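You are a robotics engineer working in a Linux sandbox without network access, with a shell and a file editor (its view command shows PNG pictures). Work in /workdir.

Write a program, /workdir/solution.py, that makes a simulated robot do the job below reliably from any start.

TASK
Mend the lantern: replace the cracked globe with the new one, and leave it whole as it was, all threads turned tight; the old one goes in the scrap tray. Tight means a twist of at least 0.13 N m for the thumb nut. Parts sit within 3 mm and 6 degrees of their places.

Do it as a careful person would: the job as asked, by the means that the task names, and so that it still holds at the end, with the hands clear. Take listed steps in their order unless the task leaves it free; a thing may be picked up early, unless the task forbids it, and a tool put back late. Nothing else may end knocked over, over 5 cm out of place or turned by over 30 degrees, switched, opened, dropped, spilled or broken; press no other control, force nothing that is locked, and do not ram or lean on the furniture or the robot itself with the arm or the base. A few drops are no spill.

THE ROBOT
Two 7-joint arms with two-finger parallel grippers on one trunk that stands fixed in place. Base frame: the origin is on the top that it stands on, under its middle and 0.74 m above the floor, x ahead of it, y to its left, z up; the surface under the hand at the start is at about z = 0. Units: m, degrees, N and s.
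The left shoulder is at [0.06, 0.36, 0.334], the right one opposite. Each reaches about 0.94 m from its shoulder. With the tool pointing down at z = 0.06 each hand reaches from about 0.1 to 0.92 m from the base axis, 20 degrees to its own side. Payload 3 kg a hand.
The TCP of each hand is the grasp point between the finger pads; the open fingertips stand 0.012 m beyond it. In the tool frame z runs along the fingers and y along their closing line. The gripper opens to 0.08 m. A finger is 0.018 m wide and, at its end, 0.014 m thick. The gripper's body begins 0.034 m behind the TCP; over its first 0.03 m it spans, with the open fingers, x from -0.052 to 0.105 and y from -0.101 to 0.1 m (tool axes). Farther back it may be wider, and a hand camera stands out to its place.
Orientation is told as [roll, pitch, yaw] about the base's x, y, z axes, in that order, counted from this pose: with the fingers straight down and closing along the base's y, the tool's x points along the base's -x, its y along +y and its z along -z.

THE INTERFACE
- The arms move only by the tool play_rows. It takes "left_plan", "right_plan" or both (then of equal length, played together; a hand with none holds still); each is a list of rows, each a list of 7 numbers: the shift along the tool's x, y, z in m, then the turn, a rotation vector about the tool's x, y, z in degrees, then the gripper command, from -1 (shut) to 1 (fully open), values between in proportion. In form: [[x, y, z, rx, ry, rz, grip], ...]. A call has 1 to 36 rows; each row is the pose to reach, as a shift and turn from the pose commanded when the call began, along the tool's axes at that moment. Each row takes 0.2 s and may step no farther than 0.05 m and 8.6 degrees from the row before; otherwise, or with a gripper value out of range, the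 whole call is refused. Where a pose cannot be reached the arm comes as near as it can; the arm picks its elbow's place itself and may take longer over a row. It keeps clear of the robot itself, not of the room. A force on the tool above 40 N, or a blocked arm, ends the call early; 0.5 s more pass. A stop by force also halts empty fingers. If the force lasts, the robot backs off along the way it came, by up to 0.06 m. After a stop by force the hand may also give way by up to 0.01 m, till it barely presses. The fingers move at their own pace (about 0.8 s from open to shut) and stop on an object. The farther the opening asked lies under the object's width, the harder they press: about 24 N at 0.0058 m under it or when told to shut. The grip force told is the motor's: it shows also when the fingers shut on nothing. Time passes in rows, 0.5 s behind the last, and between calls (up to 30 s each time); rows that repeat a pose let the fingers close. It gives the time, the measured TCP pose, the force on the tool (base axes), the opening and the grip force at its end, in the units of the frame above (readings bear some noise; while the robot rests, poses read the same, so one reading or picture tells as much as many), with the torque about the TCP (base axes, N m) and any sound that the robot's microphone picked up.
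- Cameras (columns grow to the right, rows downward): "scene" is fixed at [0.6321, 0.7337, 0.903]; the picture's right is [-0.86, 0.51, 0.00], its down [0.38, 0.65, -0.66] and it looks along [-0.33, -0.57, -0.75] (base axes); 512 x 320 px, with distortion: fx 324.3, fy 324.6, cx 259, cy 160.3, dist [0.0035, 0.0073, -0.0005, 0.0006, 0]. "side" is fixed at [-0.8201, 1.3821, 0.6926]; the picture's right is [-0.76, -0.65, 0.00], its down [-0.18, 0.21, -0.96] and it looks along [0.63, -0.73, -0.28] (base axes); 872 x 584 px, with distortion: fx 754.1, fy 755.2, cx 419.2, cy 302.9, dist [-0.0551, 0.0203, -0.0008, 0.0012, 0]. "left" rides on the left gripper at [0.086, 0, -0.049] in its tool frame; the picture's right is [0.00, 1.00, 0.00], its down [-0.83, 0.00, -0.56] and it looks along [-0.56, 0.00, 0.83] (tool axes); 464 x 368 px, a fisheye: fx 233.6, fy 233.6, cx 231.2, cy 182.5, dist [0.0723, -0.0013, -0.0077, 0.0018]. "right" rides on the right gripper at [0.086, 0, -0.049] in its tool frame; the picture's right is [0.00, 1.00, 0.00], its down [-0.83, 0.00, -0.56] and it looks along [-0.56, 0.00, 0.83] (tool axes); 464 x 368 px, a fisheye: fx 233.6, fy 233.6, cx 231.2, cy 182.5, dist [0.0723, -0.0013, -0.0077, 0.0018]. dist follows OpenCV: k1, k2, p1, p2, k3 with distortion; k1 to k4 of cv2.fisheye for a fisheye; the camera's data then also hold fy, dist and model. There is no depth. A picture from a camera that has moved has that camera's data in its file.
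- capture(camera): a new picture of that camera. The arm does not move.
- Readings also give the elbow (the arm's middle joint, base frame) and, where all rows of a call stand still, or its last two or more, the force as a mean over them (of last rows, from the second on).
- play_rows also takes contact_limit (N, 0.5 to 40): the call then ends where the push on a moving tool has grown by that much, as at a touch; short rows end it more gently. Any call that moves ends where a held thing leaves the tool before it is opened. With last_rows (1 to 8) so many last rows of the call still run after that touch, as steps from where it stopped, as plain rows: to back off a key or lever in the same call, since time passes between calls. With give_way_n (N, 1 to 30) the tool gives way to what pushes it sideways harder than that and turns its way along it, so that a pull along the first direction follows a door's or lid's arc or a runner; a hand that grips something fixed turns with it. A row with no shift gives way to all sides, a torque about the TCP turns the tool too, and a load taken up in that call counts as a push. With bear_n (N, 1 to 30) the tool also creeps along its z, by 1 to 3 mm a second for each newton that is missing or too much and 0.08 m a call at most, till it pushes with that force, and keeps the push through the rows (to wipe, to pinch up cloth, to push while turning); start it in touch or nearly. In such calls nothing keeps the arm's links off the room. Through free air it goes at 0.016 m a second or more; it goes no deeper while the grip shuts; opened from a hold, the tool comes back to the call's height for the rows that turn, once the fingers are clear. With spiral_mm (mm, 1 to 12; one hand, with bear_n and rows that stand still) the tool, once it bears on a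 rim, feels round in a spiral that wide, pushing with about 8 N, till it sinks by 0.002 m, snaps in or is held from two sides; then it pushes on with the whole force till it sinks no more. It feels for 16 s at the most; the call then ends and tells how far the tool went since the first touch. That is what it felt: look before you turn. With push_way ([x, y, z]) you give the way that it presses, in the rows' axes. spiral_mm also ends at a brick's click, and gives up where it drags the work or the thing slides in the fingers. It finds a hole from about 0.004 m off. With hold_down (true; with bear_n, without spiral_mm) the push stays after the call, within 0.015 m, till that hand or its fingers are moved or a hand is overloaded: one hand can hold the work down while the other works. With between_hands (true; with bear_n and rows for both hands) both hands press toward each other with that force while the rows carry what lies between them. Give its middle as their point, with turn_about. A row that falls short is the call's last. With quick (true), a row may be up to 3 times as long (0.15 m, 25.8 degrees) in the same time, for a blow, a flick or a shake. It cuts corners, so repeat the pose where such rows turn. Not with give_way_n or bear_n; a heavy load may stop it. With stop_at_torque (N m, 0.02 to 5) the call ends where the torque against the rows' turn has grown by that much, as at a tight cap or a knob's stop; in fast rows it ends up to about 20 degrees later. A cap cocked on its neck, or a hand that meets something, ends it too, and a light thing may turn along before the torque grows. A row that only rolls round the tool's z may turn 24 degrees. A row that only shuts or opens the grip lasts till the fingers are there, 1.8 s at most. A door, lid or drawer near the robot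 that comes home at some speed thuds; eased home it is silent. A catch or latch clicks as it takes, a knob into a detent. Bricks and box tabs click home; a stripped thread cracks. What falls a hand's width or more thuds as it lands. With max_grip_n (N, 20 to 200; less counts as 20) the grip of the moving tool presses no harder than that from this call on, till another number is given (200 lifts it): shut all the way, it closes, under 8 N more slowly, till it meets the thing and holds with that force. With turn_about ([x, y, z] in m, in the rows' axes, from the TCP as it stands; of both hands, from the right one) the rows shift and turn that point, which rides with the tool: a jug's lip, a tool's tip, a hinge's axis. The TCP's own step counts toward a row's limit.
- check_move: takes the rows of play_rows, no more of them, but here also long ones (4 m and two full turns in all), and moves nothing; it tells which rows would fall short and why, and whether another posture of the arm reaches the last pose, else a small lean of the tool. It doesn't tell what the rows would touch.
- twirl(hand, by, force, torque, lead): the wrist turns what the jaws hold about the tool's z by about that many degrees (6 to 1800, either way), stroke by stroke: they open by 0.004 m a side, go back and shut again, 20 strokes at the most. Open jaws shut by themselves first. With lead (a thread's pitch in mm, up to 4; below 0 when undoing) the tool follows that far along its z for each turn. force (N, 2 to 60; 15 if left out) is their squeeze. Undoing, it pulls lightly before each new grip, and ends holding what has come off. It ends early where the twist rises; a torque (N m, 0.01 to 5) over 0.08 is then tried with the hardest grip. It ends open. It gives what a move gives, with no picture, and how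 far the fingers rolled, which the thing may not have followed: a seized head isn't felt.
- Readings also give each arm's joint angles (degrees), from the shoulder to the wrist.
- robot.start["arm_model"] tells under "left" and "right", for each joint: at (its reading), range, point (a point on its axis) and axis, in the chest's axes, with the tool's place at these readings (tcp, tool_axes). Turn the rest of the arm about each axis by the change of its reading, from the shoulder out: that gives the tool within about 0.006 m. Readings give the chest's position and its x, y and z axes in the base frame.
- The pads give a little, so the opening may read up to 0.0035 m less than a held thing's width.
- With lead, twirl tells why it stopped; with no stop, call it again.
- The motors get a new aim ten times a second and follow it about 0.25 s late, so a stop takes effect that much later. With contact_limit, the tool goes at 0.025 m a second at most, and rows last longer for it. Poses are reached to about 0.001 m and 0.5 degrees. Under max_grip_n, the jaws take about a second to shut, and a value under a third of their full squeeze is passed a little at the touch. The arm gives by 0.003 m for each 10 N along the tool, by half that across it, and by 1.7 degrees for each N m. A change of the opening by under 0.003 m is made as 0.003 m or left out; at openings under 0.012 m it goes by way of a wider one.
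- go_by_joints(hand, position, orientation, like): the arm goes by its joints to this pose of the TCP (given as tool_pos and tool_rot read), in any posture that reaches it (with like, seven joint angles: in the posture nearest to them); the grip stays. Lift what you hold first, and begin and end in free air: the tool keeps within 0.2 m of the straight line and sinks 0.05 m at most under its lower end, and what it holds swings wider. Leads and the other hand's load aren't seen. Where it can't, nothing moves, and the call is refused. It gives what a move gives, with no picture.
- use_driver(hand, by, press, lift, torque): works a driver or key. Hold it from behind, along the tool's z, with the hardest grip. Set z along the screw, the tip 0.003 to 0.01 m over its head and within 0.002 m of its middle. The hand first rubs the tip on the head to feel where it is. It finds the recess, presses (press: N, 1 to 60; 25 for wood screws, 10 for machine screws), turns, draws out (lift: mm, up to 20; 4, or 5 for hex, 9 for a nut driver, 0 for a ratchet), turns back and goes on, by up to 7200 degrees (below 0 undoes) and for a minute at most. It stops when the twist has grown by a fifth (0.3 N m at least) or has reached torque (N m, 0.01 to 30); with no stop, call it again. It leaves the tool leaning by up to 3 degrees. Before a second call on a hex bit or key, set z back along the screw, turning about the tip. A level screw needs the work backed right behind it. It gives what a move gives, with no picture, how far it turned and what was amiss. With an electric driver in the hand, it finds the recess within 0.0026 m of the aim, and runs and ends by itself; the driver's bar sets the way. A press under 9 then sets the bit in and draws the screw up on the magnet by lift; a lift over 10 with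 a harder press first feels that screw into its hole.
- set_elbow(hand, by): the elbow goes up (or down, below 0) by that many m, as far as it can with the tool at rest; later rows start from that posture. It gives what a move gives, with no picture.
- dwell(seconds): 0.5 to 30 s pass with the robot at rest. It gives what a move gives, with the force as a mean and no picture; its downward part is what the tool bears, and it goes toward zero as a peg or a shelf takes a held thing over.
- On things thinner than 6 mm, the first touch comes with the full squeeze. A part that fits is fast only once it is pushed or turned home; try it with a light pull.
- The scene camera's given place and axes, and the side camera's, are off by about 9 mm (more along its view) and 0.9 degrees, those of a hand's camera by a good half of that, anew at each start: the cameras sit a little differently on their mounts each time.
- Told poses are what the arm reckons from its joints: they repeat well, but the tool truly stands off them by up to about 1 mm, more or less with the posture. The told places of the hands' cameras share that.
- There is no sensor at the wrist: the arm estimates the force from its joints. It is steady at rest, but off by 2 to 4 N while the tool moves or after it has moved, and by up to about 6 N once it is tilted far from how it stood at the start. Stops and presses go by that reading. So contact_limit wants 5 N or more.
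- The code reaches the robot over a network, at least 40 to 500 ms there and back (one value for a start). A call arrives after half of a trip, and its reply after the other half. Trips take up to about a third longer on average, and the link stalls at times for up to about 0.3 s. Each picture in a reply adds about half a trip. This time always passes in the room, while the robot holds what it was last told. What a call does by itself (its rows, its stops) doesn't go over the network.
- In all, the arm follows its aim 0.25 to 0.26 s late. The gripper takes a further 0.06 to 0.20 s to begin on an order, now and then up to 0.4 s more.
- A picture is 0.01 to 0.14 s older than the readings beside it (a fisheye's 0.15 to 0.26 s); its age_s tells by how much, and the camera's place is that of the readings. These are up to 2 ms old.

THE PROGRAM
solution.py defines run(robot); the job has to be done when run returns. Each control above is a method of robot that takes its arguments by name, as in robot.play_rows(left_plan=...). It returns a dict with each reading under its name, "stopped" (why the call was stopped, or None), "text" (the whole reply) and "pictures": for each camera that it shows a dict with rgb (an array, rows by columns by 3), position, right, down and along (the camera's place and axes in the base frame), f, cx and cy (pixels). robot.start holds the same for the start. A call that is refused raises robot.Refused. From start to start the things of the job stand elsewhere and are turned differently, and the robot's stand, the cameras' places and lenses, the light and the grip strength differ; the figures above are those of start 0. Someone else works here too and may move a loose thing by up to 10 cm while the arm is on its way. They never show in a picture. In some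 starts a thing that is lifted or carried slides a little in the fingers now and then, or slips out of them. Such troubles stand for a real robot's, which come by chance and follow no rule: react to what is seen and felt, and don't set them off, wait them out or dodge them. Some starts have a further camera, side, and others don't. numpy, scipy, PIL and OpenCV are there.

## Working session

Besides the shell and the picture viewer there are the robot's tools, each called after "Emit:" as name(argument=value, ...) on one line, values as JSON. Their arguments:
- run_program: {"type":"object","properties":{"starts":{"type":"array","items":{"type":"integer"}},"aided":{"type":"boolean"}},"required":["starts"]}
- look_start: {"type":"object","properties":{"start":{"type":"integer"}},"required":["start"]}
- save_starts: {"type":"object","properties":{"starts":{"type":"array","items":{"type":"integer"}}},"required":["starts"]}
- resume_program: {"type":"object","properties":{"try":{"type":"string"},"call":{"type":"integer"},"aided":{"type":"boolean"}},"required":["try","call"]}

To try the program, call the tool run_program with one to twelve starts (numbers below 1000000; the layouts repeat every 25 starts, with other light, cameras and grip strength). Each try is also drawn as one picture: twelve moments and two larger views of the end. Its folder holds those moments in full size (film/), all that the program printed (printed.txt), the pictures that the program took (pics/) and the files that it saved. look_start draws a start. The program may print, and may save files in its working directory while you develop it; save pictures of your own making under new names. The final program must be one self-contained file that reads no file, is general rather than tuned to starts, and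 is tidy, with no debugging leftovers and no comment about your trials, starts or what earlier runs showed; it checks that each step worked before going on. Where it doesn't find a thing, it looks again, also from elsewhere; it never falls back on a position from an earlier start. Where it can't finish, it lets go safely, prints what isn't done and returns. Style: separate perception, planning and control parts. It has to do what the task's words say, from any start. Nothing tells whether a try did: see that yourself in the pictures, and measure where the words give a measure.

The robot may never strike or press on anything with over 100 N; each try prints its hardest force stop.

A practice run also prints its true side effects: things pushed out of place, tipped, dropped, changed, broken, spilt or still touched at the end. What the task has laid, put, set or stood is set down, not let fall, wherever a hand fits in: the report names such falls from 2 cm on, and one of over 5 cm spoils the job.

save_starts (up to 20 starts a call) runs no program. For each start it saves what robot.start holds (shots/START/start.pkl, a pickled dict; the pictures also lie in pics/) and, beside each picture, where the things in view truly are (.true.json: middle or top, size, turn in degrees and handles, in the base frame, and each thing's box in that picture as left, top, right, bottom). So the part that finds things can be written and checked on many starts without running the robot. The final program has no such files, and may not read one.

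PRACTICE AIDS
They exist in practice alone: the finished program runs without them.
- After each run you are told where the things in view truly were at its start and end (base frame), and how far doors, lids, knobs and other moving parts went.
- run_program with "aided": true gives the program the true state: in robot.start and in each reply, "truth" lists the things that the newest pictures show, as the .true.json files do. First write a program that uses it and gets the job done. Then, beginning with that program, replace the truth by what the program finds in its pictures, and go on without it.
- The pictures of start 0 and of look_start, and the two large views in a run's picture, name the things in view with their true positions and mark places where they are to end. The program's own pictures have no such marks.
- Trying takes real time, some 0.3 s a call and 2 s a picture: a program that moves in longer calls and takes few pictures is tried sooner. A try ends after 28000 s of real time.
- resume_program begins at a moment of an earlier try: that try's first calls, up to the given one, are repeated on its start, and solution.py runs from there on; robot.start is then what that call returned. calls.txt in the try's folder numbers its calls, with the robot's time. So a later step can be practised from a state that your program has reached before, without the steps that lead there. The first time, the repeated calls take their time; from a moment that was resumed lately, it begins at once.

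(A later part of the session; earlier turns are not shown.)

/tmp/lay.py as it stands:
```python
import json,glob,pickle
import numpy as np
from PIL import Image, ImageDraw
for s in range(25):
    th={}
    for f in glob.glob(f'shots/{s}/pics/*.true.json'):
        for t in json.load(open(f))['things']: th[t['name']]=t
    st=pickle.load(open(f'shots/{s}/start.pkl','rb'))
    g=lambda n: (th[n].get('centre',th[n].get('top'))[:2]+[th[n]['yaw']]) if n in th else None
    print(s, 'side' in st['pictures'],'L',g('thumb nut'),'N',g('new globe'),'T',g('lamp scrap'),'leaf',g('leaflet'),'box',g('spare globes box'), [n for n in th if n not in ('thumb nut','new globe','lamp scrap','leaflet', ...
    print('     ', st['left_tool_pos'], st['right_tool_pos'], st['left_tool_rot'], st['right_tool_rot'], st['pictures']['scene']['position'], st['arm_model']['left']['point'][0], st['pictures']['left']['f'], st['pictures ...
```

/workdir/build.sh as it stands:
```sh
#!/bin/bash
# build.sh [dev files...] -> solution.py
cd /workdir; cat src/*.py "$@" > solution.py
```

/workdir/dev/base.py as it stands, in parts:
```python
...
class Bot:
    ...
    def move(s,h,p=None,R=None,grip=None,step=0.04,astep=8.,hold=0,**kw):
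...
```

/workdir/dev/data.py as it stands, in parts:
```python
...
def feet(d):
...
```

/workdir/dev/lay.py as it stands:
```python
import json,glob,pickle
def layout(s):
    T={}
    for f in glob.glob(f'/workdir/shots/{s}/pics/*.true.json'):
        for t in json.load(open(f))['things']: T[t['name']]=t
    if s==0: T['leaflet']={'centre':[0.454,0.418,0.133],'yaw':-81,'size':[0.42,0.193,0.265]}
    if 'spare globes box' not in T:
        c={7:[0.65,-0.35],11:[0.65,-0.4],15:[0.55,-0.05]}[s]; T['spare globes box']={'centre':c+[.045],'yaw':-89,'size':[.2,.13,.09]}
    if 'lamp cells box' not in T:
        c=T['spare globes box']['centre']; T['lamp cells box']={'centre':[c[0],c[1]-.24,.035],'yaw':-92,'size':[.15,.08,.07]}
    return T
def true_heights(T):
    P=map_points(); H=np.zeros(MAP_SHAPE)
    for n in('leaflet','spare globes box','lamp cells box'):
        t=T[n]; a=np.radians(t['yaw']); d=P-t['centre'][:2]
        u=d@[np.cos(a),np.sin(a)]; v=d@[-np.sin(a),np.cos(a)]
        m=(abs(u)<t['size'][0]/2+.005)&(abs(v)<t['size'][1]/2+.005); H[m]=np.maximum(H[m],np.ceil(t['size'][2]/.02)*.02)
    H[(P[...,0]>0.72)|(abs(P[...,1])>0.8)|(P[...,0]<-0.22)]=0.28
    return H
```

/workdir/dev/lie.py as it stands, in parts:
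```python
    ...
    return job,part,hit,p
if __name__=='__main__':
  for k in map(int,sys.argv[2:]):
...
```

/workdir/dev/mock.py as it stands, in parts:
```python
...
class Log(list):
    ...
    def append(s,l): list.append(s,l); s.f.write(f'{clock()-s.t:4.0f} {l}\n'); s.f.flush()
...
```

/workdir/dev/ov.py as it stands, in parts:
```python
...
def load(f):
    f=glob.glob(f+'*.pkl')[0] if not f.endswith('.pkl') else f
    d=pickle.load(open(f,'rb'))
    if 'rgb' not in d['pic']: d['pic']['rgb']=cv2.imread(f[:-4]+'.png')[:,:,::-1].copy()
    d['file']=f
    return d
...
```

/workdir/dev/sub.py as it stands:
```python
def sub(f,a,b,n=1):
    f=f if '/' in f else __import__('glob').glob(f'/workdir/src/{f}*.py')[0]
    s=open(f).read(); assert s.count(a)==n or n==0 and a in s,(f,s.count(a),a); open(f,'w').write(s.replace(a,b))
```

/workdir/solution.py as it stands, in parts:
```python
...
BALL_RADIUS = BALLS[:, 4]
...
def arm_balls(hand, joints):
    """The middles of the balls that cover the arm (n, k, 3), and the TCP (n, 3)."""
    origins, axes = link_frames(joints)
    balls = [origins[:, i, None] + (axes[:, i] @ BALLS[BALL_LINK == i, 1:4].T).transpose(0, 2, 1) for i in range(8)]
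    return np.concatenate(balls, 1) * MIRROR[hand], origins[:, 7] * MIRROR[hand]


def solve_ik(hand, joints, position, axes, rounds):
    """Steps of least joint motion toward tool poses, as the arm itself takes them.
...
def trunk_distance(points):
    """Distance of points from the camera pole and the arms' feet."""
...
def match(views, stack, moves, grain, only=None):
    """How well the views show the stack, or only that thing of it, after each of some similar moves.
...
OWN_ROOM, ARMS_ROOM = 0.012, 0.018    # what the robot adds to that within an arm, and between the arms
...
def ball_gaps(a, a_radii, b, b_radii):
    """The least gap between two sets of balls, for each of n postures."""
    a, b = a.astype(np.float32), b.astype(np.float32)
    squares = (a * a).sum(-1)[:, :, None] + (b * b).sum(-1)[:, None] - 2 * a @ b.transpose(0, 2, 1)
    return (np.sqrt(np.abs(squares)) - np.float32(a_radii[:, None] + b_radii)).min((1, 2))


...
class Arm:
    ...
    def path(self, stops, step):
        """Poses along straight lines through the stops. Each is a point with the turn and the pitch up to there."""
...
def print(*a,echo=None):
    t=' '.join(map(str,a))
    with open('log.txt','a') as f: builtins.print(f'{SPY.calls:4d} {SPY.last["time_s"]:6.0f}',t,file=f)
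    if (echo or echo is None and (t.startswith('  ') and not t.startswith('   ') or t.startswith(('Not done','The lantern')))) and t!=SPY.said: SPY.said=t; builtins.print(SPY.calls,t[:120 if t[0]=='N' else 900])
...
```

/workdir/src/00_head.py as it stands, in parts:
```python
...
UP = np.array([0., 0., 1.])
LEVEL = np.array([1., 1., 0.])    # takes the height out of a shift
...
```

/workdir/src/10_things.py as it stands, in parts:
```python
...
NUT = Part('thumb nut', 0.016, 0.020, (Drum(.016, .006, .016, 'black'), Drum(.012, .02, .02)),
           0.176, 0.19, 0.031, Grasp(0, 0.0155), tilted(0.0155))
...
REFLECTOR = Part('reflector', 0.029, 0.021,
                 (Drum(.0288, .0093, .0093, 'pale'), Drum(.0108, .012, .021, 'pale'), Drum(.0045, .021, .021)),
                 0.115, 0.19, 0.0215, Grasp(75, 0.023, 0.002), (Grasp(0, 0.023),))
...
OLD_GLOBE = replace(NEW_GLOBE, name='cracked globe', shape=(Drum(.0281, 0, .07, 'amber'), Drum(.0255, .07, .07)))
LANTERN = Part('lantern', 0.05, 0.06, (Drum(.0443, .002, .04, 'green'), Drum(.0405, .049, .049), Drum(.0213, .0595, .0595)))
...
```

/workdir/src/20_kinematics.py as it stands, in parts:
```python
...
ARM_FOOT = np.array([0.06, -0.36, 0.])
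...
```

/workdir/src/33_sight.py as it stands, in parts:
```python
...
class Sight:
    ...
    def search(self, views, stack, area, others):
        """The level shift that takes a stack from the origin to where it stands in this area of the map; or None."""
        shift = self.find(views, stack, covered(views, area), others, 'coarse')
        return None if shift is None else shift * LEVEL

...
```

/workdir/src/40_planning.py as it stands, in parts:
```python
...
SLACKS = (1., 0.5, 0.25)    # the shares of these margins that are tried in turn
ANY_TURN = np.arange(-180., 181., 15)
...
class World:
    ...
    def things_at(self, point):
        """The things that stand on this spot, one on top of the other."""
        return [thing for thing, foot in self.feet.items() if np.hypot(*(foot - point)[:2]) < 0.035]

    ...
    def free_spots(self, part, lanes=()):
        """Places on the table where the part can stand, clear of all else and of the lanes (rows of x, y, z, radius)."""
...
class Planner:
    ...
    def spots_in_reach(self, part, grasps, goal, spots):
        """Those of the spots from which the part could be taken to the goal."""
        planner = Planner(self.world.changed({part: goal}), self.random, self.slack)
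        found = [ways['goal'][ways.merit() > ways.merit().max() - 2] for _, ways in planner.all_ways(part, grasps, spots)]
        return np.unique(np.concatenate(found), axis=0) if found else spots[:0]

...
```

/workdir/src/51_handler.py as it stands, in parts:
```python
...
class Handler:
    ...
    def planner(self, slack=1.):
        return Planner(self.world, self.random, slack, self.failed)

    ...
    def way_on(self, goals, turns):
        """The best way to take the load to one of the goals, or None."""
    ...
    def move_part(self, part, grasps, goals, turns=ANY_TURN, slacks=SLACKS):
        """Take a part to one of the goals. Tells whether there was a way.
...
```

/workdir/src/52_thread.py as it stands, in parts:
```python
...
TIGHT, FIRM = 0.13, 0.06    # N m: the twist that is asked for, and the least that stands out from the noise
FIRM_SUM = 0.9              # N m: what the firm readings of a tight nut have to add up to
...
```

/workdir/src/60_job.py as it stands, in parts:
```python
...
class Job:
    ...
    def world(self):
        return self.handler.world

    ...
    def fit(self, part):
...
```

```bash
cd /workdir; ./build.sh; cat > dev/g3.py <<'E'
import sys,pickle,re; sys.path.insert(0,'/workdir')
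from solution import *
D=pickle.load(open('/workdir/runs/100_start1063/guard.pkl','rb')); R=[]
for x in D:
    m=re.match(r"right hand would fall short: row 2 \(row 2: the arm would meet the robot's body; short by ([\d.]+) m and ([\d.]+)",x['text'])
    if not m: continue
    P=x['P']; u=(P[1]-P[0])/.2; p=P[1]-float(m[1])*u; j=x['q'][None]
    r=Rotation.from_matrix(x['A']@x['ax'].T)
    for s in np.linspace(0,1,15): j=solve_ik('right',j,(x['o']+s*(P[0]-x['o']))[None],((r**s).as_matrix()@x['ax'])[None],4)[0]
    for s in np.linspace(0,1,8): j,miss,_=solve_ik('right',j,(P[0]+s*(p-P[0]))[None],x['A'][None],4)
    if miss[0]<.002: R.append(dict(x,p=p,j=j[0],short=float(m[1])))
pickle.dump(R,open('/workdir/dev/trips.pkl','wb'))
if __name__=='__main__':
    import collections
    print(len(R),collections.Counter(re.sub(r'[\d.]+ (m|deg)','',x['text'])[:90] for x in D).most_common(6))
    print(sorted(x['short'] for x in R)[::8])
    rows=[]
    for x in R:
        b=arm_balls('right',x['j'])[0][0]; d=(trunk_distance(b)-BALL_RADIUS); d[:4]=1; i=d.argmin(); rows.append((d[i],i,x['tilt'],x['F'][1],*b[i],x['p'][2]))
    rows=np.array(rows); print(np.percentile(rows[:,0],[0,5,25,50,75,90,95,100]).round(4))
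    np.set_printoptions(suppress=True,linewidth=150); print(rows[np.argsort(-rows[:,0])][:40].round(3))
E
python3 dev/g3.py
```

```text
387 [("right hand would fall short: row 2 (row 2: the arm would meet the robot's body; short by  ", 408), ("right hand would fall short: row 1, 2 (row 1: the arm would meet the robot's body; short b", 96), ('right hand would fall short: row 2 (row 2: the arm would meet the other arm; short by  and', 70), ('right hand would fall short: row 2 (row 2: joint 4 at its end (1 is at the shoulder); shor', 45), ('right hand would fall short: row 2 (row 2: joint 2, 4 at its end (1 is at the shoulder); s', 18), ('right hand would fall short: row 1, 2 (row 1: the arm would meet the other arm; short by  ', 13)]
[0.01, 0.024, 0.03, 0.036, 0.043, 0.046, 0.048, 0.049, 0.05, 0.052, 0.054, 0.055, 0.056, 0.058, 0.059, 0.06, 0.062, 0.064, 0.066, 0.067, 0.069, 0.071, 0.075, 0.076, 0.078, 0.08, 0.081, 0.083, 0.084, 0.086, 0.088, 0.09, 0.091, 0.092, 0.095, 0.096, 0.098, 0.1, 0.111, 0.119, 0.125, 0.13, 0.133, 0.139, 0.145, 0.15, 0.156, 0.168, 0.2]
[-0.0463 -0.0109  0.005   0.0105  0.0136  0.0161  0.0264  0.102 ]
[[ 0.102  4.     0.    -0.36   0.009 -0.305  0.334  0.195]
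 [ 0.102  4.     0.    -0.36   0.013 -0.301  0.334  0.195]
 [ 0.102  4.     0.    -0.36   0.033 -0.29   0.334  0.199]
 [ 0.066 41.    40.    -0.36   0.217 -0.298  0.234  0.185]
 [ 0.06  49.    40.    -0.36   0.218 -0.376  0.206  0.191]
 [ 0.06  41.    40.    -0.36   0.24  -0.317  0.179  0.13 ]
 [ 0.057 49.    40.    -0.36   0.211 -0.316  0.204  0.189]
 [ 0.056 41.    40.    -0.36   0.233 -0.324  0.199  0.15 ]
 [ 0.056 41.    40.    -0.36   0.234 -0.333  0.201  0.152]
 [ 0.055 41.    40.    -0.36   0.236 -0.339  0.195  0.146]
 [ 0.053 41.    40.    -0.36   0.226 -0.299  0.19   0.141]
 [ 0.038 41.    40.    -0.36   0.218 -0.323  0.185  0.136]
 [ 0.037 41.    40.    -0.36   0.217 -0.377  0.195  0.146]
 [ 0.035 11.    40.    -0.36   0.025 -0.068  0.393  0.189]
 [ 0.034 41.    40.    -0.36   0.215 -0.32   0.108  0.059]
 [ 0.033 41.    40.    -0.36   0.219 -0.357  0.129  0.08 ]
 [ 0.032 41.    40.    -0.36   0.211 -0.319  0.187  0.137]
 [ 0.031 48.    40.    -0.36   0.186 -0.339  0.196  0.197]
 [ 0.028 48.    40.    -0.36   0.191 -0.372  0.178  0.18 ]
 [ 0.026 47.    40.    -0.36   0.179 -0.4    0.196  0.181]
 [ 0.026 47.    40.    -0.36   0.186 -0.384  0.191  0.176]
 [ 0.026 48.    40.    -0.36   0.179 -0.398  0.19   0.192]
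 [ 0.024 49.    40.    -0.36   0.188 -0.328  0.163  0.148]
 [ 0.022 47.    40.    -0.36   0.184 -0.396  0.178  0.162]
 [ 0.022 48.    40.    -0.36   0.178 -0.316  0.178  0.179]
 [ 0.022 41.    40.    -0.36   0.19  -0.291  0.128  0.079]
 [ 0.021 41.    40.    -0.36   0.204 -0.332  0.113  0.064]
 [ 0.019 48.    40.    -0.36   0.183 -0.345  0.075  0.077]
 [ 0.019 31.    20.     0.36   0.11   0.229  0.142  0.027]
 [ 0.018 31.    20.     0.36   0.098  0.225  0.142  0.028]
 [ 0.017 32.    20.     0.36   0.128  0.248  0.131  0.016]
 [ 0.017 41.    75.    -0.36   0.177 -0.278  0.1    0.083]
 [ 0.017 41.    75.    -0.36   0.177 -0.278  0.145  0.129]
 [ 0.017 41.    75.     0.36   0.159  0.257  0.103  0.087]
 [ 0.017 48.    40.    -0.36   0.179 -0.384  0.114  0.115]
 [ 0.017 41.    75.     0.36   0.14   0.242  0.082  0.066]
 [ 0.016 46.    75.    -0.36   0.121 -0.408  0.199  0.2  ]
 [ 0.016 48.    75.    -0.36   0.098 -0.29   0.199  0.2  ]
 [ 0.016 41.    75.    -0.36   0.164 -0.263  0.084  0.068]
 [ 0.016 33.    75.    -0.36   0.168 -0.268  0.089  0.073]]
```

```bash
cd /workdir; cat > dev/g4.py <<'E'
import sys,pickle,re; sys.path.insert(0,'/workdir')
from solution import *
import PIL.Image, PIL.ImageDraw
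R=pickle.load(open('/workdir/dev/trips.pkl','rb')); rows=[]
for x in R:
    b=arm_balls('right',x['j'])[0][0]; d=(trunk_distance(b)-BALL_RADIUS); d[:4]=1; i=d.argmin()
    own=ball_gaps(b[None,23:],BALL_RADIUS[23:],b[None,:9],BALL_RADIUS[:9])[0]-OWN_ROOM
    if own>.03 and x['short']<.19:
        v=b[i]-x['F']; rows.append((d[i]*1000,i,x['tilt'],b[i,2],abs(np.degrees(np.arctan2(v[1],v[0])))))
rows=np.array(rows); print(len(rows),np.percentile(rows[:,0],[0,5,25,50,75,90,95,100]).round(1))
for name,ids in (('tips',(46,48)),('finger',(47,49)),('side low',(33,41)),('side hi',(34,42)),('cam',(43,44)),('back',(45,)),('l6',(30,31,32)),('wrist',range(19,30)),('rest',(35,36,37,38,39,40))):
    s=rows[np.isin(rows[:,1],list(ids))]
    print(name,len(s))
    for lo,hi in ((0,.04),(.04,.07),(.07,.1),(.1,.13),(.13,.16),(.16,.19),(.19,.22),(.22,.4)):
        t=s[(s[:,3]>=lo)&(s[:,3]<hi)]; t=t[np.argsort(t[:,4])]
        if len(t): print('  ',lo,' '.join(f'{a:.0f}:{d:.0f}' for d,a in t[::max(1,len(t)//12),[0,4]]))
E
python3 dev/g4.py
```

```text
234 [-46.3  -6.6   6.5  11.6  13.7  14.7  15.5  18.6]
tips 166
   0.04 11:9 13:12 19:8 27:14 32:4 35:13 36:16 37:14 39:14 43:14 46:5 50:13 60:12 62:14 68:2 75:14 87:11 94:-1
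   0.07 0:10 3:11 6:11 12:12 18:12 21:12 30:13 36:12 39:14 42:14 46:14 53:13 63:14 80:2
   0.1 1:10 3:10 9:10 17:9 18:8 21:8 28:14 32:15 40:5 43:5 56:13 60:13 62:13 72:14 90:1
   0.13 5:12 11:12 20:11 28:12 33:14 39:14 43:14 43:10 47:12 53:13 55:9 66:14 77:11 86:12
   0.16 11:9 15:4 52:8 59:9 61:-2 63:10
finger 8
   0.04 37:11
   0.07 27:8 29:8 47:10
   0.1 36:13 47:13 50:14 70:10
side low 21
   0.07 33:15 41:16 42:15 43:16 56:17 60:8
   0.1 35:17 38:14 38:16 42:16 46:17 58:15 59:15
   0.13 35:17 39:15 61:13 79:9
   0.16 35:6 37:8 56:5 75:2
side hi 3
   0.13 77:9
   0.16 22:7 76:6
cam 2
   0.13 41:-12
   0.16 24:-24
back 0
l6 7
   0.1 86:-33
   0.13 59:17 69:19 72:6 74:18
   0.16 67:3 75:3
wrist 8
   0.1 80:7 88:-46
   0.19 52:1 83:1
   0.22 99:12 100:8 102:-8
rest 0
```

```bash
cd /workdir; for f in e83 e84; do echo == $f; cat dev/$f.py; done; sed -n 60,200p dev/watch.py; tail -75 runs/098_start1060/calls.txt | awk '{printf "%s:%s ",$1,substr($4,1,2)}'
```

```text
== e83

def rel():
    T=SPY.truth; return int((T['thumb nut']['yaw']-T['lantern base']['yaw'])%360),int(T['lantern base']['yaw'])
def sweep(arm,step,count):
    out=[]
    for k in range(count):
        arm.play(arm.line(arm.aim[0],step)); out.append('%d/%d:%.2f'%(*rel(),arm.torque[2]))
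    print(' '.join(out),'F',arm.force,echo=True)
def run(robot):
    J,H=from_truth2(robot); T=J.thread; T.undone=-25
    T.approach(); T.wind_up(60); arm=T.arm
    arm.shut_on(NUT,NUT.fit); arm.play(arm.line(arm.aim[0]-.004*UP)); print('start',rel(),arm.torque,arm.force,echo=True)
    sweep(arm,2,32); sweep(arm,-2,56)
    a=arm.torque[2]; arm.set_grip(REGRIP); print('released',a,arm.torque[2],echo=True)
# harness: take up a resumed state, with the places from the truth
def from_truth2(robot):
    global SPY
    SPY=Spy(robot); J=SPY.job=Job(SPY); H=J.handler
    H.world.field[:]=trunk_distance(np.moveaxis(np.indices(SPACE_SHAPE),0,-1)*SPACE_CELL+SPACE_CORNER)
    views=H.look_round(0.); top=table_top(views); feet={}; lying={}
    for p in (*WHOLE,TRAY,NEW_GLOBE):
        t=SPY.truth.get(NAMES[p.name],{}); feet[p]=true_foot(p) if t else true_foot(LANTERN)+p.seat*UP
        if t.get('tilt',0)>8: feet[p]=feet[p]*LEVEL; lying[p]=(0,t['tilt'])
    H.world=World(clutter_heights(views,top,feet),top).changed(feet); H.world.lying=lying
    J.spots={}; J.thread.undone=OFF_THREAD; J.thread.tight=False
    print('   ',{p.name:(f.round(2).tolist(),lying.get(p,(0,0))[1]) for p,f in feet.items() if p.fit})
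    return J,H
== e84

def rel():
    T=SPY.truth; return int((T['thumb nut']['yaw']-T['lantern base']['yaw'])%360),int(T['lantern base']['yaw'])
def run(robot):
    J,H=from_truth2(robot); T=J.thread; T.undone=-25
    T.approach(); r0,b0=rel(); out=[]; p0=H.world.feet[LANTERN]
    for k in range(20):
        t=T.stroke(-9,pressed=True); r,b=rel(); out.append('%d/%d:%.2f'%((r0-r+20)%360-20,wrapped(b0-b),t)+(str(SPY.last.get('heard')) if SPY.last.get('heard') else ''))
    print(' '.join(out),'crept',mm(H.world.feet[LANTERN]-p0),echo=True)
    T.set_back(); T.leave(); H.finish()
# harness: take up a resumed state, with the places from the truth
def from_truth2(robot):
    global SPY
    SPY=Spy(robot); J=SPY.job=Job(SPY); H=J.handler
    H.world.field[:]=trunk_distance(np.moveaxis(np.indices(SPACE_SHAPE),0,-1)*SPACE_CELL+SPACE_CORNER)
    views=H.look_round(0.); top=table_top(views); feet={}; lying={}
    for p in (*WHOLE,TRAY,NEW_GLOBE):
        t=SPY.truth.get(NAMES[p.name],{}); feet[p]=true_foot(p) if t else true_foot(LANTERN)+p.seat*UP
        if t.get('tilt',0)>8: feet[p]=feet[p]*LEVEL; lying[p]=(0,t['tilt'])
    H.world=World(clutter_heights(views,top,feet),top).changed(feet); H.world.lying=lying
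    J.spots={}; J.thread.undone=OFF_THREAD; J.thread.tight=False
    print('   ',{p.name:(f.round(2).tolist(),lying.get(p,(0,0))[1]) for p,f in feet.items() if p.fit})
    return J,H
    print('      hold',SPY.file,p.name,mm(r[0]),'lean',round(r[1],1),'true',f is not None and (mm(f-stack[p]),SPY.truth[NAMES[p.name]]['tilt'])); return r
Sight.hold=staticmethod(hold)
wrap(Handler,'approach',lambda *a:0,lambda s,part,plan:print('    ',plan.hand,'tilt',plan.grasp.tilt,'hd',plan.heading,'goal',plan.goal is not None and plan.goal.round(2),'merit',round(plan.merit,1)))
wrap(Handler,'sink',lambda s,r,b,goal,meeting:print('      sink gap',mm(r),'off',mm(s.load.foot()-goal),'force',s.load.arm.force))
wrap(Handler,'carry',lambda *a:0,lambda s,way:print('     carry height',way['height'],'turn',way['turn'],'goal',way['goal'].round(3)))
wrap(Handler,'recover',lambda s,r,b:print('     recovered; missing',[p.name for p in s.missing],'load',s.load and s.load.part.name))
import sys
wrap(Handler,'recover',lambda *a:0,lambda s:sys.exc_info()[0] not in (None,Trouble) and print('CRASH',traceback.format_exc()[-700:],echo=True))
def dump_way(s,r,b,goals,turns):
    if r is None and len(goals):
        a=s.load.arm; W=s.world; n=lambda d:{k.name:v for k,v in d.items()}
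        pickle.dump(dict(field=W.field.astype('f2'),feet=n(W.feet),lying=n(W.lying),cramped=n(W.cramped),hand=a.hand,joints=a.joints,aim=a.aim,tilt=a.tilt,part=s.load.part.name,foot=s.load.foot(),goals=goals,grasp=repr(s.load.grasp)),open(f'way{SPY.calls}.pk','wb'))
wrap(Handler,'way_on',dump_way)
wrap(Arm,'shut_on',lambda s,r,b,part,grasp,ridden=0:part is not NUT and print('      shut',part.name,mm(s.opening)))
wrap(Arm,'seek_hole',lambda s,r,b:print('      seek_hole',mm(s.point-b),SPY.last['text'][:0]),lambda s:s.point)
_fallen=Sight.find_fallen
def find_fallen(views,part,places,leans,grain):
    r=sorted(_fallen(views,part,places,leans,grain),key=lambda e:-e[0]); t=SPY.truth.get(NAMES[part.name],{})
    print('      fallen',SPY.file,part.name,grain,len(views),*[f'{q:.2f} {p[:3].round(3).tolist()} {p[3:].round().tolist()}' for q,p in r[:1+(grain!='fine')]],'true',t.get('centre'),t.get('tilt')); return r
Sight.find_fallen=staticmethod(find_fallen)
wrap(Thread,'stroke',lambda s,r,b,turn,pressed=False:print('      stroke',round(turn),'undone',round(s.undone),'twist',round(r,2),'before:',yaws()))
wrap(Thread,'undo',lambda s,r,b:print('    undone',round(s.undone),yaws()))
wrap(Thread,'tighten',lambda s,r,b:print('    tight',round(s.undone),'from',b,'to',yaws(),echo=bool(SPY.truth)),lambda s:yaws())
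wrap(Job,'look_over',lambda s,r,b:print('    spots',{p.name:f[:2].round(2).tolist() for p,f in s.spots.items()}))
def run(robot):
    global SPY
    SPY=Spy(robot); SPY.job=Job(SPY)
    try: SPY.job.run()
    except Exception: print('CRASH',traceback.format_exc()[-900:],echo=True)
594:pl 595:pl 596:pl 597:pl 598:pl 599:pl 600:ca 601:pl 602:pl 603:pl 604:pl 605:pl 606:pl 607:pl 608:ca 609:pl 610:pl 611:pl 612:pl 613:pl 614:pl 615:pl 616:ca 617:pl 618:pl 619:pl 620:pl 621:pl 622:pl 623:pl 624:ca 625:pl 626:pl 627:pl 628:pl 629:pl 630:pl 631:pl 632:ca 633:pl 634:pl 635:pl 636:pl 637:pl 638:pl 639:pl 640:ca 641:pl 642:pl 643:pl 644:pl 645:pl 646:pl 647:pl 648:ca 649:pl 650:pl 651:pl 652:pl 653:pl 654:pl 655:pl 656:pl 657:ca 658:pl 659:pl 660:pl 661:pl 662:pl 663:pl 664:ca 665:pl 666:go 667:go 668:go 
```

```bash
cd /workdir; ./build.sh dev/watch.py dev/e84.py; cd dev; python3 - <<'E'
from sub import sub
sub('20','''    + [(7, 0.086, 0, -0.056, .024), (7, 0.05, 0, -0.08, .018), (7, -0.036, 0, -0.062, .024)]
    + [(7, 0, y, z, r) for s in (-1, 1) for y, z, r in ((s * 0.047, 0.002, .013), (s * 0.062, -0.02, .016))])
''','''    + [(7, 0, y, z, r) for s in (-1, 1) for y, z, r in ((s * 0.047, 0.002, .013), (s * 0.062, -0.02, .016))]
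    + [(7, -0.036, 0, -0.062, .024), (7, 0.05, 0, -0.08, .018), (7, 0.086, 0, -0.056, .024)])
''')
sub('20','''radius. Link 7 is the tool.
''','''radius. Link 7 is the tool; its last two are the camera.
''')
sub('40','''JOINT_ROOM = 7.
''','''FOOT_RADIUS, FOOT_TOP = 0.101, 0.16   # of the room round an arm's foot that it keeps the hands out of
JOINT_ROOM = 7.
''')
sub('40','''        own = [(balls[:, links, 2] - BALL_RADIUS[links]).min(1),
''','''        x, y, z = np.moveaxis(balls[:, 23:-2], -1, 0)
        beside = np.maximum(np.hypot(x - ARM_FOOT[0], np.abs(y) + ARM_FOOT[1]) - FOOT_RADIUS, 0)
        own = [(balls[:, links, 2] - BALL_RADIUS[links]).min(1),
               (np.hypot(beside, np.maximum(z - FOOT_TOP, 0)) - BALL_RADIUS[23:-2]).min(1),
''')
sub('51','''        (origin, *tried), spots = self.load.places, self.world.free_spots(self.load.part)
        back = [origin] * (LANTERN not in self.world.things_at(origin))
        fresh = [spot for spot in spots if all(np.linalg.norm(spot - place) > 0.05 for place in tried)]
        way = self.way_on(back, ANY_TURN) or self.way_on(fresh, ANY_TURN)
''','''        origin, *tried = self.load.places
        back = [origin] * (LANTERN not in self.world.things_at(origin))
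        spots = self.world.free_spots(self.load.part, [(*place, 0.01) for place in tried])
        way = self.way_on(back, ANY_TURN) or self.way_on(spots, ANY_TURN)
''')
sub('60','''        """Move a part to a spot from which it can be taken to the goal."""
        for slack in SLACKS:
            spots = self.handler.planner(slack).spots_in_reach(part, grasps, goal, self.world.free_spots(part))
            if self.handler.move_part(part, part.loose, spots):
                return
''','''        """Move a part to another spot, from which it can be taken to the goal. The reflector rides on the cracked globe."""
        bearer, holds = (OLD_GLOBE, [OLD_GLOBE.fit]) if part is REFLECTOR else (part, part.loose)
        free = self.world.free_spots(bearer, [(*self.world.feet[bearer], 0.)]) + (part.seat - bearer.seat) * UP
        for slack in SLACKS:
            spots = self.handler.planner(slack).spots_in_reach(part, grasps, goal, free)
            if self.handler.move_part(bearer, holds, spots * LEVEL):
                return
''')
sub('60','''    def fit(self, part):
        if part is NUT:
''','''    def fit(self, part):
        """Put a part on the lantern. It goes to another spot first if there is no way from its own, or three tries failed."""
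        self.tries[part] += 1
        if part is NUT:
''')
sub('60','''        elif not (move(part, [part.fit], [goal], turns, SLACKS[:2]) or move(part, [part.fit], [goal])):
''','''        elif not (self.tries[part] % 4 and (move(part, [part.fit], [goal], turns, SLACKS[:2]) or move(part, [part.fit], [goal]))):
''')
sub('60','''        self.in_the_way = False    # whether the new globe has to go to another spot first
''','''        self.in_the_way = False    # whether the new globe has to go to another spot first
        self.tries = Counter()     # at putting each part on
''')
sub('00','''from contextlib import suppress
''','''from collections import Counter
from contextlib import suppress
''')
E
cd ..; awk 'length>130' src/*.py; grep -n "BALL" src/3*.py src/5*.py src/6*.py; cat dev/runbench.sh; cat dev/bench.py | head -50
```

```text
#!/bin/bash
# runbench.sh srcdir tag seed
cd /workdir/dev; rm -rf /tmp/src_$2; cp -r $1 /tmp/src_$2
seq ${4:-0} ${5:-24} | xargs -P2 -n1 python3 bench.py /tmp/src_$2 $3 > ../pics/b_$2.txt 2>&1
sort -n ../pics/b_$2.txt -o ../pics/b_$2.txt
awk '{c+=$3;t+=$7;f+=$11;o+=$13;p+=$15;s+=($5==0)} END {print "cpu",c/NR,"takes",t/NR,"fall",f/NR,"over.1",o/NR,"over.04",p/NR,"nospots",s,"n",NR}' ../pics/b_$2.txt
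# python3 bench.py srcdir seed starts... : whole job on the mock, without strokes; exposure of carried parts
import sys,os
os.environ['OMP_NUM_THREADS']=os.environ['OPENBLAS_NUM_THREADS']='1'
SRC=sys.argv[1]
exec(open('mock.py').read().split("if __name__")[0].replace('/workdir/src/',SRC+'/'))
bare_share=lambda v,f:None
seed=int(sys.argv[2])
for n in map(int,sys.argv[3:]):
    log=[]; print=lambda *a:log.append(' '.join(map(str,a))); M=Mock(n,np.random.default_rng(seed*100+n),0); patch(M); t=clock(); covered=lambda v,a,b:np.array(list(M.feet.values()))*LEVEL
    job=Job(M); H=job.handler; H.random=np.random.default_rng(seed); rows=[]; carries=[]
    def undo(): job.thread.approach(); job.thread.leave(); job.thread.undone=M.undone=OFF_THREAD; M.feet[NUT]=H.world.feet[NUT]=job.thread.foot(); job.thread.tight=False
    def tighten(): job.thread.approach(); job.thread.leave(); job.thread.tight=True
    job.thread.undo,job.thread.tighten=undo,tighten
    def carry(way):
        ld=H.load; arm=ld.arm; mt=arm.move_through; L=H.world.feet[LANTERN]; got=[]
        def spy(stops,step=.04):
            if not got and len(stops)>1:
                tilt=arm.tilt; P=np.array([p for p,_ in arm.path(stops,step)]); arm.tilt=tilt; z=P[:,2]-ld.grasp.height; got.append(z)
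                carries.append((ld.part.name,z,float(map_lookup(H.world.inside,way['goal'][None])[0]),np.linalg.norm((way['goal']-ld.places[0])[:2])))
            mt(stops,step)
        arm.move_through=spy
        try: Handler.carry(H,way)
        finally: del arm.move_through
    H.carry=carry
    try: job.run()
    except Exception: log.append('  CRASH '+traceback.format_exc()[-900:])
    open(f'/workdir/pics/bl_{n}.txt','w').write('\n'.join(log)); carries=carries or [('x',np.zeros(1),1,0)]; Z=np.concatenate([c[1] for c in carries])
    builtins.print(n,f'cpu {clock()-t:.0f} spots {len(job.spots or ())} takes {len(carries)} rows {len(Z)} fall {np.maximum(Z-.02,0).sum():.2f} over.1 {(Z>.1).sum()} over.04 {(Z>.04).sum()} edge {min(c[2] for c in carries if c[2]>0):.2f} far {max(c[3] for c in carries):.2f}',
        ''.join(c[0].split()[0][0].upper()+str((c[1]>.1).sum())+' ' for c in carries),log[-1][:22],getattr(M,'where',''),[l.strip()[:50] for l in log if l.startswith('  ')][:5],flush=True)
```

Emit:
resume_program(try="098_start1060", call=668, aided=true)

```text
start 1060: the program crashed; ended at 1282 s after 205 calls; force stops 0; side effects: none; picture: runs/101_start1060/film.png
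truly, at the start (base frame, m): lantern base middle [0.179, 0.098, 0.095], turned -153.0 degrees; new globe middle [0.131, -0.081, 0.035], turned -10.0 degrees; wire guard middle [0.181, 0.099, 0.101], turned -153.0 degrees; lantern hood middle [0.181, 0.099, 0.158], turned -153.0 degrees; thumb nut middle [0.181, 0.099, 0.186], turned -153.0 degrees; cracked globe middle [0.181, 0.099, 0.087], turned -153.0 degrees; lamp scrap top [0.218, -0.263, 0.004], turned -127.0 degrees; leaflet middle [0.588, 0.44, 0.133], turned -82.0 degrees; lamp cells box middle [0.65, -0.34, 0.035], turned -92.0 degrees; spare globes box middle [0.65, -0.1, 0.045], turned -89.0 degrees
truly, at the end (base frame, m): lantern base middle [0.166, 0.12, 0.095], turned 131.0 degrees; new globe middle [0.167, 0.118, 0.087], turned -123.0 degrees; wire guard middle [0.168, 0.118, 0.1], turned 108.0 degrees; lantern hood middle [0.168, 0.118, 0.158], turned 126.0 degrees; thumb nut middle [0.168, 0.118, 0.186], turned -86.0 degrees; cracked globe middle [0.22, -0.263, 0.039], turned -86.0 degrees; lamp scrap top [0.218, -0.263, 0.004], turned -127.0 degrees
193 0/9:0.03 5/11:0.20 6/15:0.08 6/15:0.08 12/17:0.21 17/21:0.16 22/24:0.15 31/24:0.19 33/30:0.34 36/35:0.28 37/42:0.18 37/50:0.16 39/50:0.23 39/53:0.11 39/53:0.07 40/58:0.21 44/62:0.28 45/70:0.13 46/77:0.21 47/83:0.21 crept [-2.9, 23.9, 0.0]
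Traceback (most recent call last):
  File "solution.py", line 2206, in run
    T.set_back(); T.leave(); H.finish()
                  ~~~~~~~^^
  File "solution.py", line 1868, in leave
    self.handler.leave(self.arm, NUT, NUT.fit)
    ~~~~~~~~~~~~~~~~~~^^^^^^^^^^^^^^^^^^^^^^^^
  File "solution.py", line 1693, in leave
    self.check_place(arm, part)
    ~~~~~~~~~~~~~~~~^^^^^^^^^^^
  File "solution.py", line 1494, in check_place
    raise Trouble(f'the {self.missing[0].name} is not to be seen')
<run_path>.Trouble: the thumb nut is not to be seen
```

```bash
cd /workdir; tail -12 runs/101_start1060/log.txt | cut -c1-200; ls runs/101_start1060/*.png | tail -4; cat src/33_sight.py; (dev/runbench.sh /workdir/src c12 0 > pics/b_c12.sum 2>&1 &)
```

```text
 165   1236       find p026_r_stroke lantern 7 shift [-0.8, 1.3, 0.3] q 0.57 top 0.29 err [0.7, 1.9]
 171   1244       stroke -9 undone -178 twist 0.28 before: base 153.0 nut -61.0 rel 146.0 z 0.186
 172   1244       find p027_r_stroke lantern 7 shift [0.4, 1.3, 0.5] q 0.57 top 0.32 err [0.2, 2.4]
 178   1252       stroke -9 undone -187 twist 0.13 before: base 145.0 nut -70.0 rel 145.0 z 0.186
 179   1252       find p028_r_stroke lantern 7 shift [-0.1, 2.4, 0.5] q 0.55 top 0.29 err [0.2, 2.1]
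 185   1259       stroke -9 undone -196 twist 0.21 before: base 138.0 nut -78.0 rel 144.0 z 0.186
 186   1259       find p029_r_stroke lantern 7 shift [0.3, 0.6, 0.6] q 0.57 top 0.28 err [0.7, 2.0]
 193   1267       stroke -9 undone -205 twist 0.21 before: base 132.0 nut -85.0 rel 143.0 z 0.186
 193   1267 0/9:0.03 5/11:0.20 6/15:0.08 6/15:0.08 12/17:0.21 17/21:0.16 22/24:0.15 31/24:0.19 33/30:0.34 36/35:0.28 37/42:0.18 37/50:0.16 39/50:0.23 39/53:0.11 39/53:0.07 40/58:0.21 44/62:0.28 45/70:
 195   1268       find p030_r_stroke lantern 7 shift [-0.0, 1.5, 0.6] q 0.56 top 0.19 err [1.0, 1.7]
 198   1272 set the lantern back
 205   1281       find p031_r_left lantern 7 shift [-1.1, -0.5, 0.1] q 0.64 top 0.39 err [-0.2, 1.9]
runs/101_start1060/p028_r_stroke.png
runs/101_start1060/p029_r_stroke.png
runs/101_start1060/p030_r_stroke.png
runs/101_start1060/p031_r_left.png
# ---------------------------------------------------------------- perception: finding things

FOUND = {'fine': 0.35, 'coarse': 0.27}    # least match of a stack, from near and from afar
SHOWN = {NUT: 0.4, HOOD: 0.35, GUARD: 0.3, REFLECTOR: 0.36, NEW_GLOBE: 0.2, OLD_GLOBE: 0.25}    # and of its uppermost part
RESTS = {NUT: 0.33, HOOD: 0.35, GUARD: 0.28, REFLECTOR: 0.38, NEW_GLOBE: 0.35, OLD_GLOBE: 0.4}    # and of one that has fallen
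HOLD_SPREAD = np.array([0.002, 0.002, 0.008, 0.12])   # of a held part: ahead, aside, up, lean in radians


def apart(places, others):
    """Which of the places are not taken by the robot or the other things, which are listed with their feet."""
    free = trunk_distance(places * LEVEL) > 0
    for thing, foot in others:
        free &= (np.linalg.norm((places - foot)[:, :2], axis=1) > thing.radius + 0.01) | (thing is TRAY)
    return free


def covered(views, area, before=1.):
    """Places in this area of the map where something may have come to stand, since the views show less bare table.

    before is the share of views that showed each cell bare.
    """
    bare, seen = colour_votes(views, 'table', map_points())
    area = area & ndimage.binary_dilation(before * seen - bare > np.maximum(0.3 * before * seen, 0.7), iterations=2)
    places = grid(0.9, 0.005) + [0.3, 0, 0]
    return places[map_lookup(np.float32(area), places) > 0.5]


class Sight:
    """Finds things in the pictures of the hands' cameras. A stack gives the feet of things that stand on one spot."""

    def __init__(self, pictures):
        """pictures holds, for each hand, some pictures of the table that were taken with open fingers."""
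        self.mounts = {hand: find_mount(some) for hand, some in pictures.items()}
        self.hues = {hand: usual_hue([View(picture, self.mounts[hand], OPEN) for picture in some])
                     for hand, some in pictures.items()}

    def view(self, hand, picture, opening=OPEN):
        view = View(picture, self.mounts[hand], opening)
        view.sort_colours(self.hues[hand])
        return view

    @staticmethod
    def find(views, stack, shifts, others=(), grain='fine'):
        """The shift, near one of those given, at which the views show the stack; or None.

        others lists things with their feet, where the stack cannot be.
        The clear globe shows faintly in the shade, so it is given credit for standing where it is expected.
        """
        shifts = shifts[apart(next(iter(stack.values())) + shifts, others)]
        best, least = None, FOUND[grain] - 0.05 * (GUARD in stack and HOOD not in stack and LANTERN in stack)
        for start in best_guesses(partial(match, views, stack, grain='coarse'), shifts, 0.04 if grain == 'fine' else 0.1)[:4]:
            shift = climb(lambda moves: match(views, stack, moves, grain) - 0.01 * np.square((moves - start)[:, 2] / 0.002),
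                          start, [0.002, 0.002, 0.001], 8, 80)
            score = match(views, stack, shift[None], grain)[0]
            score += 0.06 * (list(stack) == [NEW_GLOBE] and np.linalg.norm(shift) < 0.008)
            if score > least:
                best, least = shift, score
        return best

    def search(self, views, stack, area, others):
        """The level shift that takes a stack from the origin to where it stands in this area of the map; or None."""
        shift = self.find(views, stack, covered(views, area), others, 'coarse')
        return None if shift is None else shift * LEVEL

    @staticmethod
    def find_fallen(views, part, places, lean, grain):
        """Ways in which the part may rest near these places, with about this lean.

        Each is given as its match and its pose: the place under the part's middle, the heading and lean of its axis.
        """
        def score(poses, grain=grain):
            middles = poses[:, :3] + part.middle(poses[:, 4])[:, None] * UP
            moves = np.column_stack([middles, Rotation.from_euler('ZY', poses[:, 3:], degrees=True).as_rotvec()])
            return match(views, {part: -part.height / 2 * UP}, moves, grain)

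        if not len(places):
            return []
        headings = np.arange(0., 180 if lean == 90 else 360, 10 if lean > 45 else 45) if lean % 180 else [0.]
        guesses = np.concatenate([np.pad(places, ((0, 0), (0, 2))) + [0, 0, 0, heading, lean] for heading in headings])
        spread, found = np.array([0.003, 0.003, 0.001, 5 if lean > 45 else 20, 2 if lean % 180 else 0.1]), []
        for start in best_guesses(partial(score, grain='coarse'), guesses, 0.08)[:8]:
            pose = climb(lambda poses: score(poses) - 0.003 * np.square((poses - start) / spread)[:, [2, 4]].sum(1),
                         start, spread, 8, 100)
            if trunk_distance(pose[:3] * LEVEL) > 0:
                found.append((score(pose[None])[0] / (1.6 if lean == 90 and grain == 'fine' else 1), pose))
        return found

    @staticmethod
    def shows(view, stack, part):
        """Whether this part of the stack is there, and level. The reflector shows better away from the lantern."""
        least = SHOWN[part] + 0.15 * (part is REFLECTOR and LANTERN not in stack)
        return match([view], stack, np.zeros((1, 3)), 'fine', part)[0] > least

    def raised(self, view, stack):
        """Whether the stack has been lifted off the table."""
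        shift = self.find([view], stack, np.concatenate([grid(0.004, 0.002) + height * UP for height in (0, 0.006, 0.012)]))
        return shift is not None and shift[2] > 0.005

    @staticmethod
    def hold(view, stack):
        """How a stack sits in the fingers: its shift from these feet, and its lean about the tool's y."""
        aside = view.tool_axes[:, 1]
        basis = np.zeros((4, 6))
        basis[:3, :3], basis[3, 3:] = (np.cross(UP, aside), aside, UP), aside * (NUT not in stack)

        def score(values, grain='fine'):
            moves = values @ basis + np.pad(view.tcp, (0, 3))
            return match([view], shifted(stack, -view.tcp), moves, grain) - 0.01 * np.square(values / HOLD_SPREAD).sum(1)

        ticks = [-0.003, 0, 0.003], [0.], np.arange(-0.02, 0.005, 0.002), np.radians(np.arange(-18, 19, 6))
        values = np.stack(np.meshgrid(*ticks), -1).reshape(-1, 4)
        starts = np.zeros(4), values[score(values, 'coarse').argmax()]
        values = max((climb(score, start, [0.0012, 0.001, 0.0015, 0.04], 10, 120) for start in starts),
                     key=lambda values: score(values[None])[0])
        return (values @ basis)[:3], np.degrees(values[3]) * (NUT not in stack)
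```

```bash
cd /workdir; grep find runs/101_start1060/log.txt | head -4 | cut -c1-150; python3 - <<'E'
import cv2,numpy as np,glob
fs=sorted(glob.glob('runs/101_start1060/p0*_look.png'))[-1:]+['runs/101_start1060/p031_r_left.png']
cv2.imwrite('pics/m.png',cv2.resize(np.hstack([cv2.imread(f) for f in fs]),None,fx=1.4,fy=1.4,interpolation=cv2.INTER_CUBIC))
E
python3 - <<'E'
import glob,re,numpy as np
v=[]
for f in glob.glob('/workdir/runs/0[5-9]*/log.txt'):
    for l in open(f):
        m=re.search(r'find p\d+_._(left|look) lantern 7 .* top ([\d.]+)',l)
        if m: v.append((float(m[2]),f.split('/')[3]))
print(len(v),sorted(v)[:25])
E
```

```text
  36   1098       find p009_r_look lantern 7 shift [-0.5, 1.4, -0.5] q 0.73 top 0.58 err [-0.5, 1.4]
  40   1104       find p010_r_stroke lantern 7 shift [0.8, -0.4, 0.1] q 0.64 top 0.44 err [0.2, 1.0]
  46   1111       find p011_r_stroke lantern 7 shift [-1.5, 4.7, 0.5] q 0.61 top 0.25 err [0.5, 1.0]
  54   1119       find p012_r_stroke lantern 7 shift [-0.7, 1.4, 0.4] q 0.62 top 0.3 err [-0.2, 0.5]
328 [(0.1, '053_start206'), (0.15, '052_start214'), (0.21, '052_start206'), (0.36, '052_start202'), (0.42, '080_start1029'), (0.43, '061_start414'), (0.44, '052_start213'), (0.44, '061_start417'), (0.44, '081_start1029'), (0.44, '081_start1029'), (0.45, '055_start304'), (0.45, '061_start417'), (0.46, '052_start212'), (0.46, '052_start213'), (0.46, '085_start1054'), (0.47, '052_start212'), (0.47, '085_start1054'), (0.48, '052_start204'), (0.48, '054_start209'), (0.48, '055_start300'), (0.48, '055_start310'), (0.48, '056_start301'), (0.48, '082_start1014'), (0.48, '085_start1041'), (0.49, '052_start203')]
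```

View /workdir/pics/m.png

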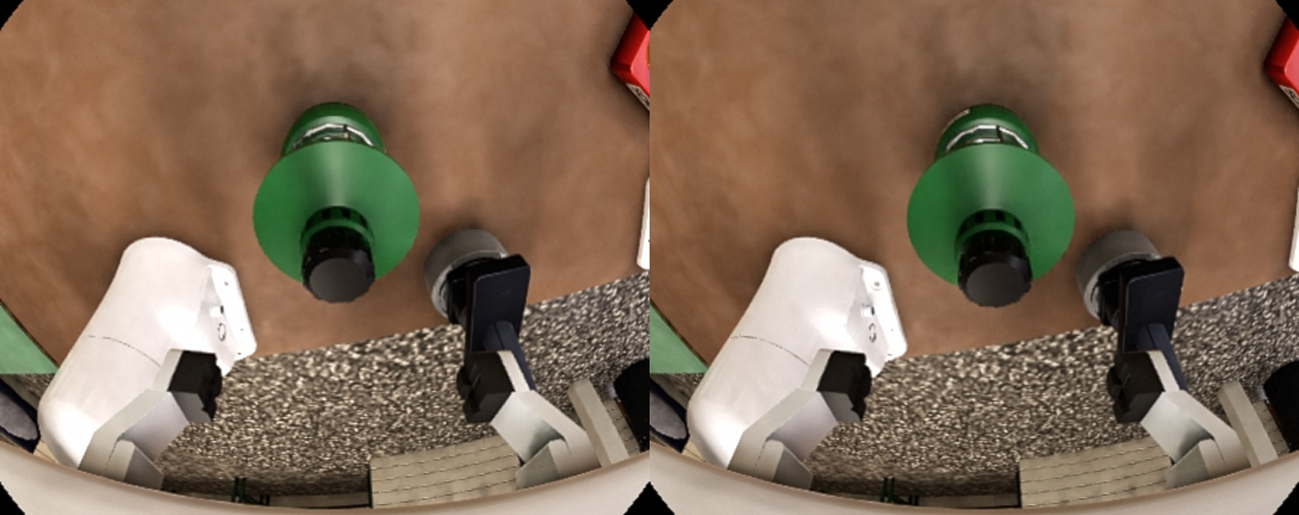

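```bash
cd /workdir/dev; python3 - <<'E'
from sub import sub
sub('52','FIRM_SUM = 0.9 ','FIRM_SUM = 1.4 ')
sub('52','''            firm = [twist for twist in twists if twist > FIRM]
            self.tight = sum(firm) > FIRM_SUM and max(firm) > TIGHT
        print(f'  the last strokes took a twist of {np.mean(twists[-4:]):.2f} N m, the firmest {max(twists):.2f} N m')
''','''            self.tight = sum(twist for twist in twists if twist > FIRM) > FIRM_SUM and np.mean(twists[-5:]) > 1.1 * TIGHT
        print(f'  the last five strokes took a mean twist of {np.mean(twists[-5:]):.2f} N m, the firmest {max(twists):.2f} N m')
''')
E
cd ..; awk 'length>130' src/*.py; sleep 500; cat pics/b_c12.txt | cut -c1-200; ls -t pics/b_*.txt | head -4
```

```text
1 cpu 140 spots 5 takes 4 rows 56 fall 6.75 over.1 35 over.04 49 edge 0.20 far 0.27 N14 T7 H7 G7  Not done: take off the  ['the fingers did not get the cracked globe: they ar', 'the fingers did not ge
0 cpu 151 spots 5 takes 3 rows 32 fall 3.89 over.1 22 over.04 26 edge 0.22 far 0.20 T8 H7 G7  Not done: take off the  ['the fingers did not get the cracked globe: they ar', 'the fingers did not get th
2 cpu 121 spots 5 takes 3 rows 43 fall 4.15 over.1 20 over.04 41 edge 0.19 far 0.50 T7 H7 G6  Not done: take off the  ['the fingers did not get the cracked globe: they ar', 'the fingers did not get th
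3 cpu 202 spots 5 takes 4 rows 52 fall 6.57 over.1 32 over.04 45 edge 0.21 far 0.37 N0 T7 H7 G18  Not done: take off the  ['the fingers did not get the cracked globe: they ar', 'the fingers did not ge
4 cpu 165 spots 5 takes 3 rows 43 fall 4.24 over.1 20 over.04 43 edge 0.18 far 0.37 T7 H7 G6  Not done: take off the  ['the fingers did not get the cracked globe: they ar', 'the fingers did not get th
5 cpu 147 spots 5 takes 3 rows 41 fall 3.91 over.1 20 over.04 37 edge 0.20 far 0.61 T6 H7 G7  Not done: take off the  ['the fingers did not get the cracked globe: they ar', 'the fingers did not get th
pics/b_c12.txt
pics/b_syn2.txt
pics/b_syn.txt
pics/b_lv.txt
```

```bash
cd /workdir; pkill -f runbench; pkill xargs; pkill -f bench.py; grep -m2 "did not get" pics/bl_0.txt; grep -n -i "grip\|open" dev/mock.py | head -20
```

```text
  the fingers did not get the cracked globe: they are 0.048 m apart
  the fingers did not get the cracked globe: they are 0.048 m apart
3:exec(''.join(open(f).read() for f in sorted(glob.glob('/workdir/src/*.py'))))
4:exec(open('lay.py').read().split('def true_heights')[0])
5:MAPS=pickle.load(open('maps.pkl','rb'))
18:        k,n=n,n%25; s.T=T=layout(n); s.rng=rng; s.noise=noise; s.map=MAPS.get(n) or true_map(T); st=pickle.load(open(f'/workdir/shots/{n}/start.pkl','rb'))
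33:            p,A=tool_pose(h,s.q[h]); r.update({h+'_tool_pos':p,h+'_tool_rot':Rotation.from_matrix(A@FINGERS_DOWN).as_euler('xyz',degrees=True),h+'_joint angles':s.q[h].copy(),h+'_contact_force':[0,0,0],h+'_torque':[0,0,s.tz],h+'_opening':s.op[h]})
72:    def __init__(s,f): s.f=open(f,'w'); s.t=clock()
```

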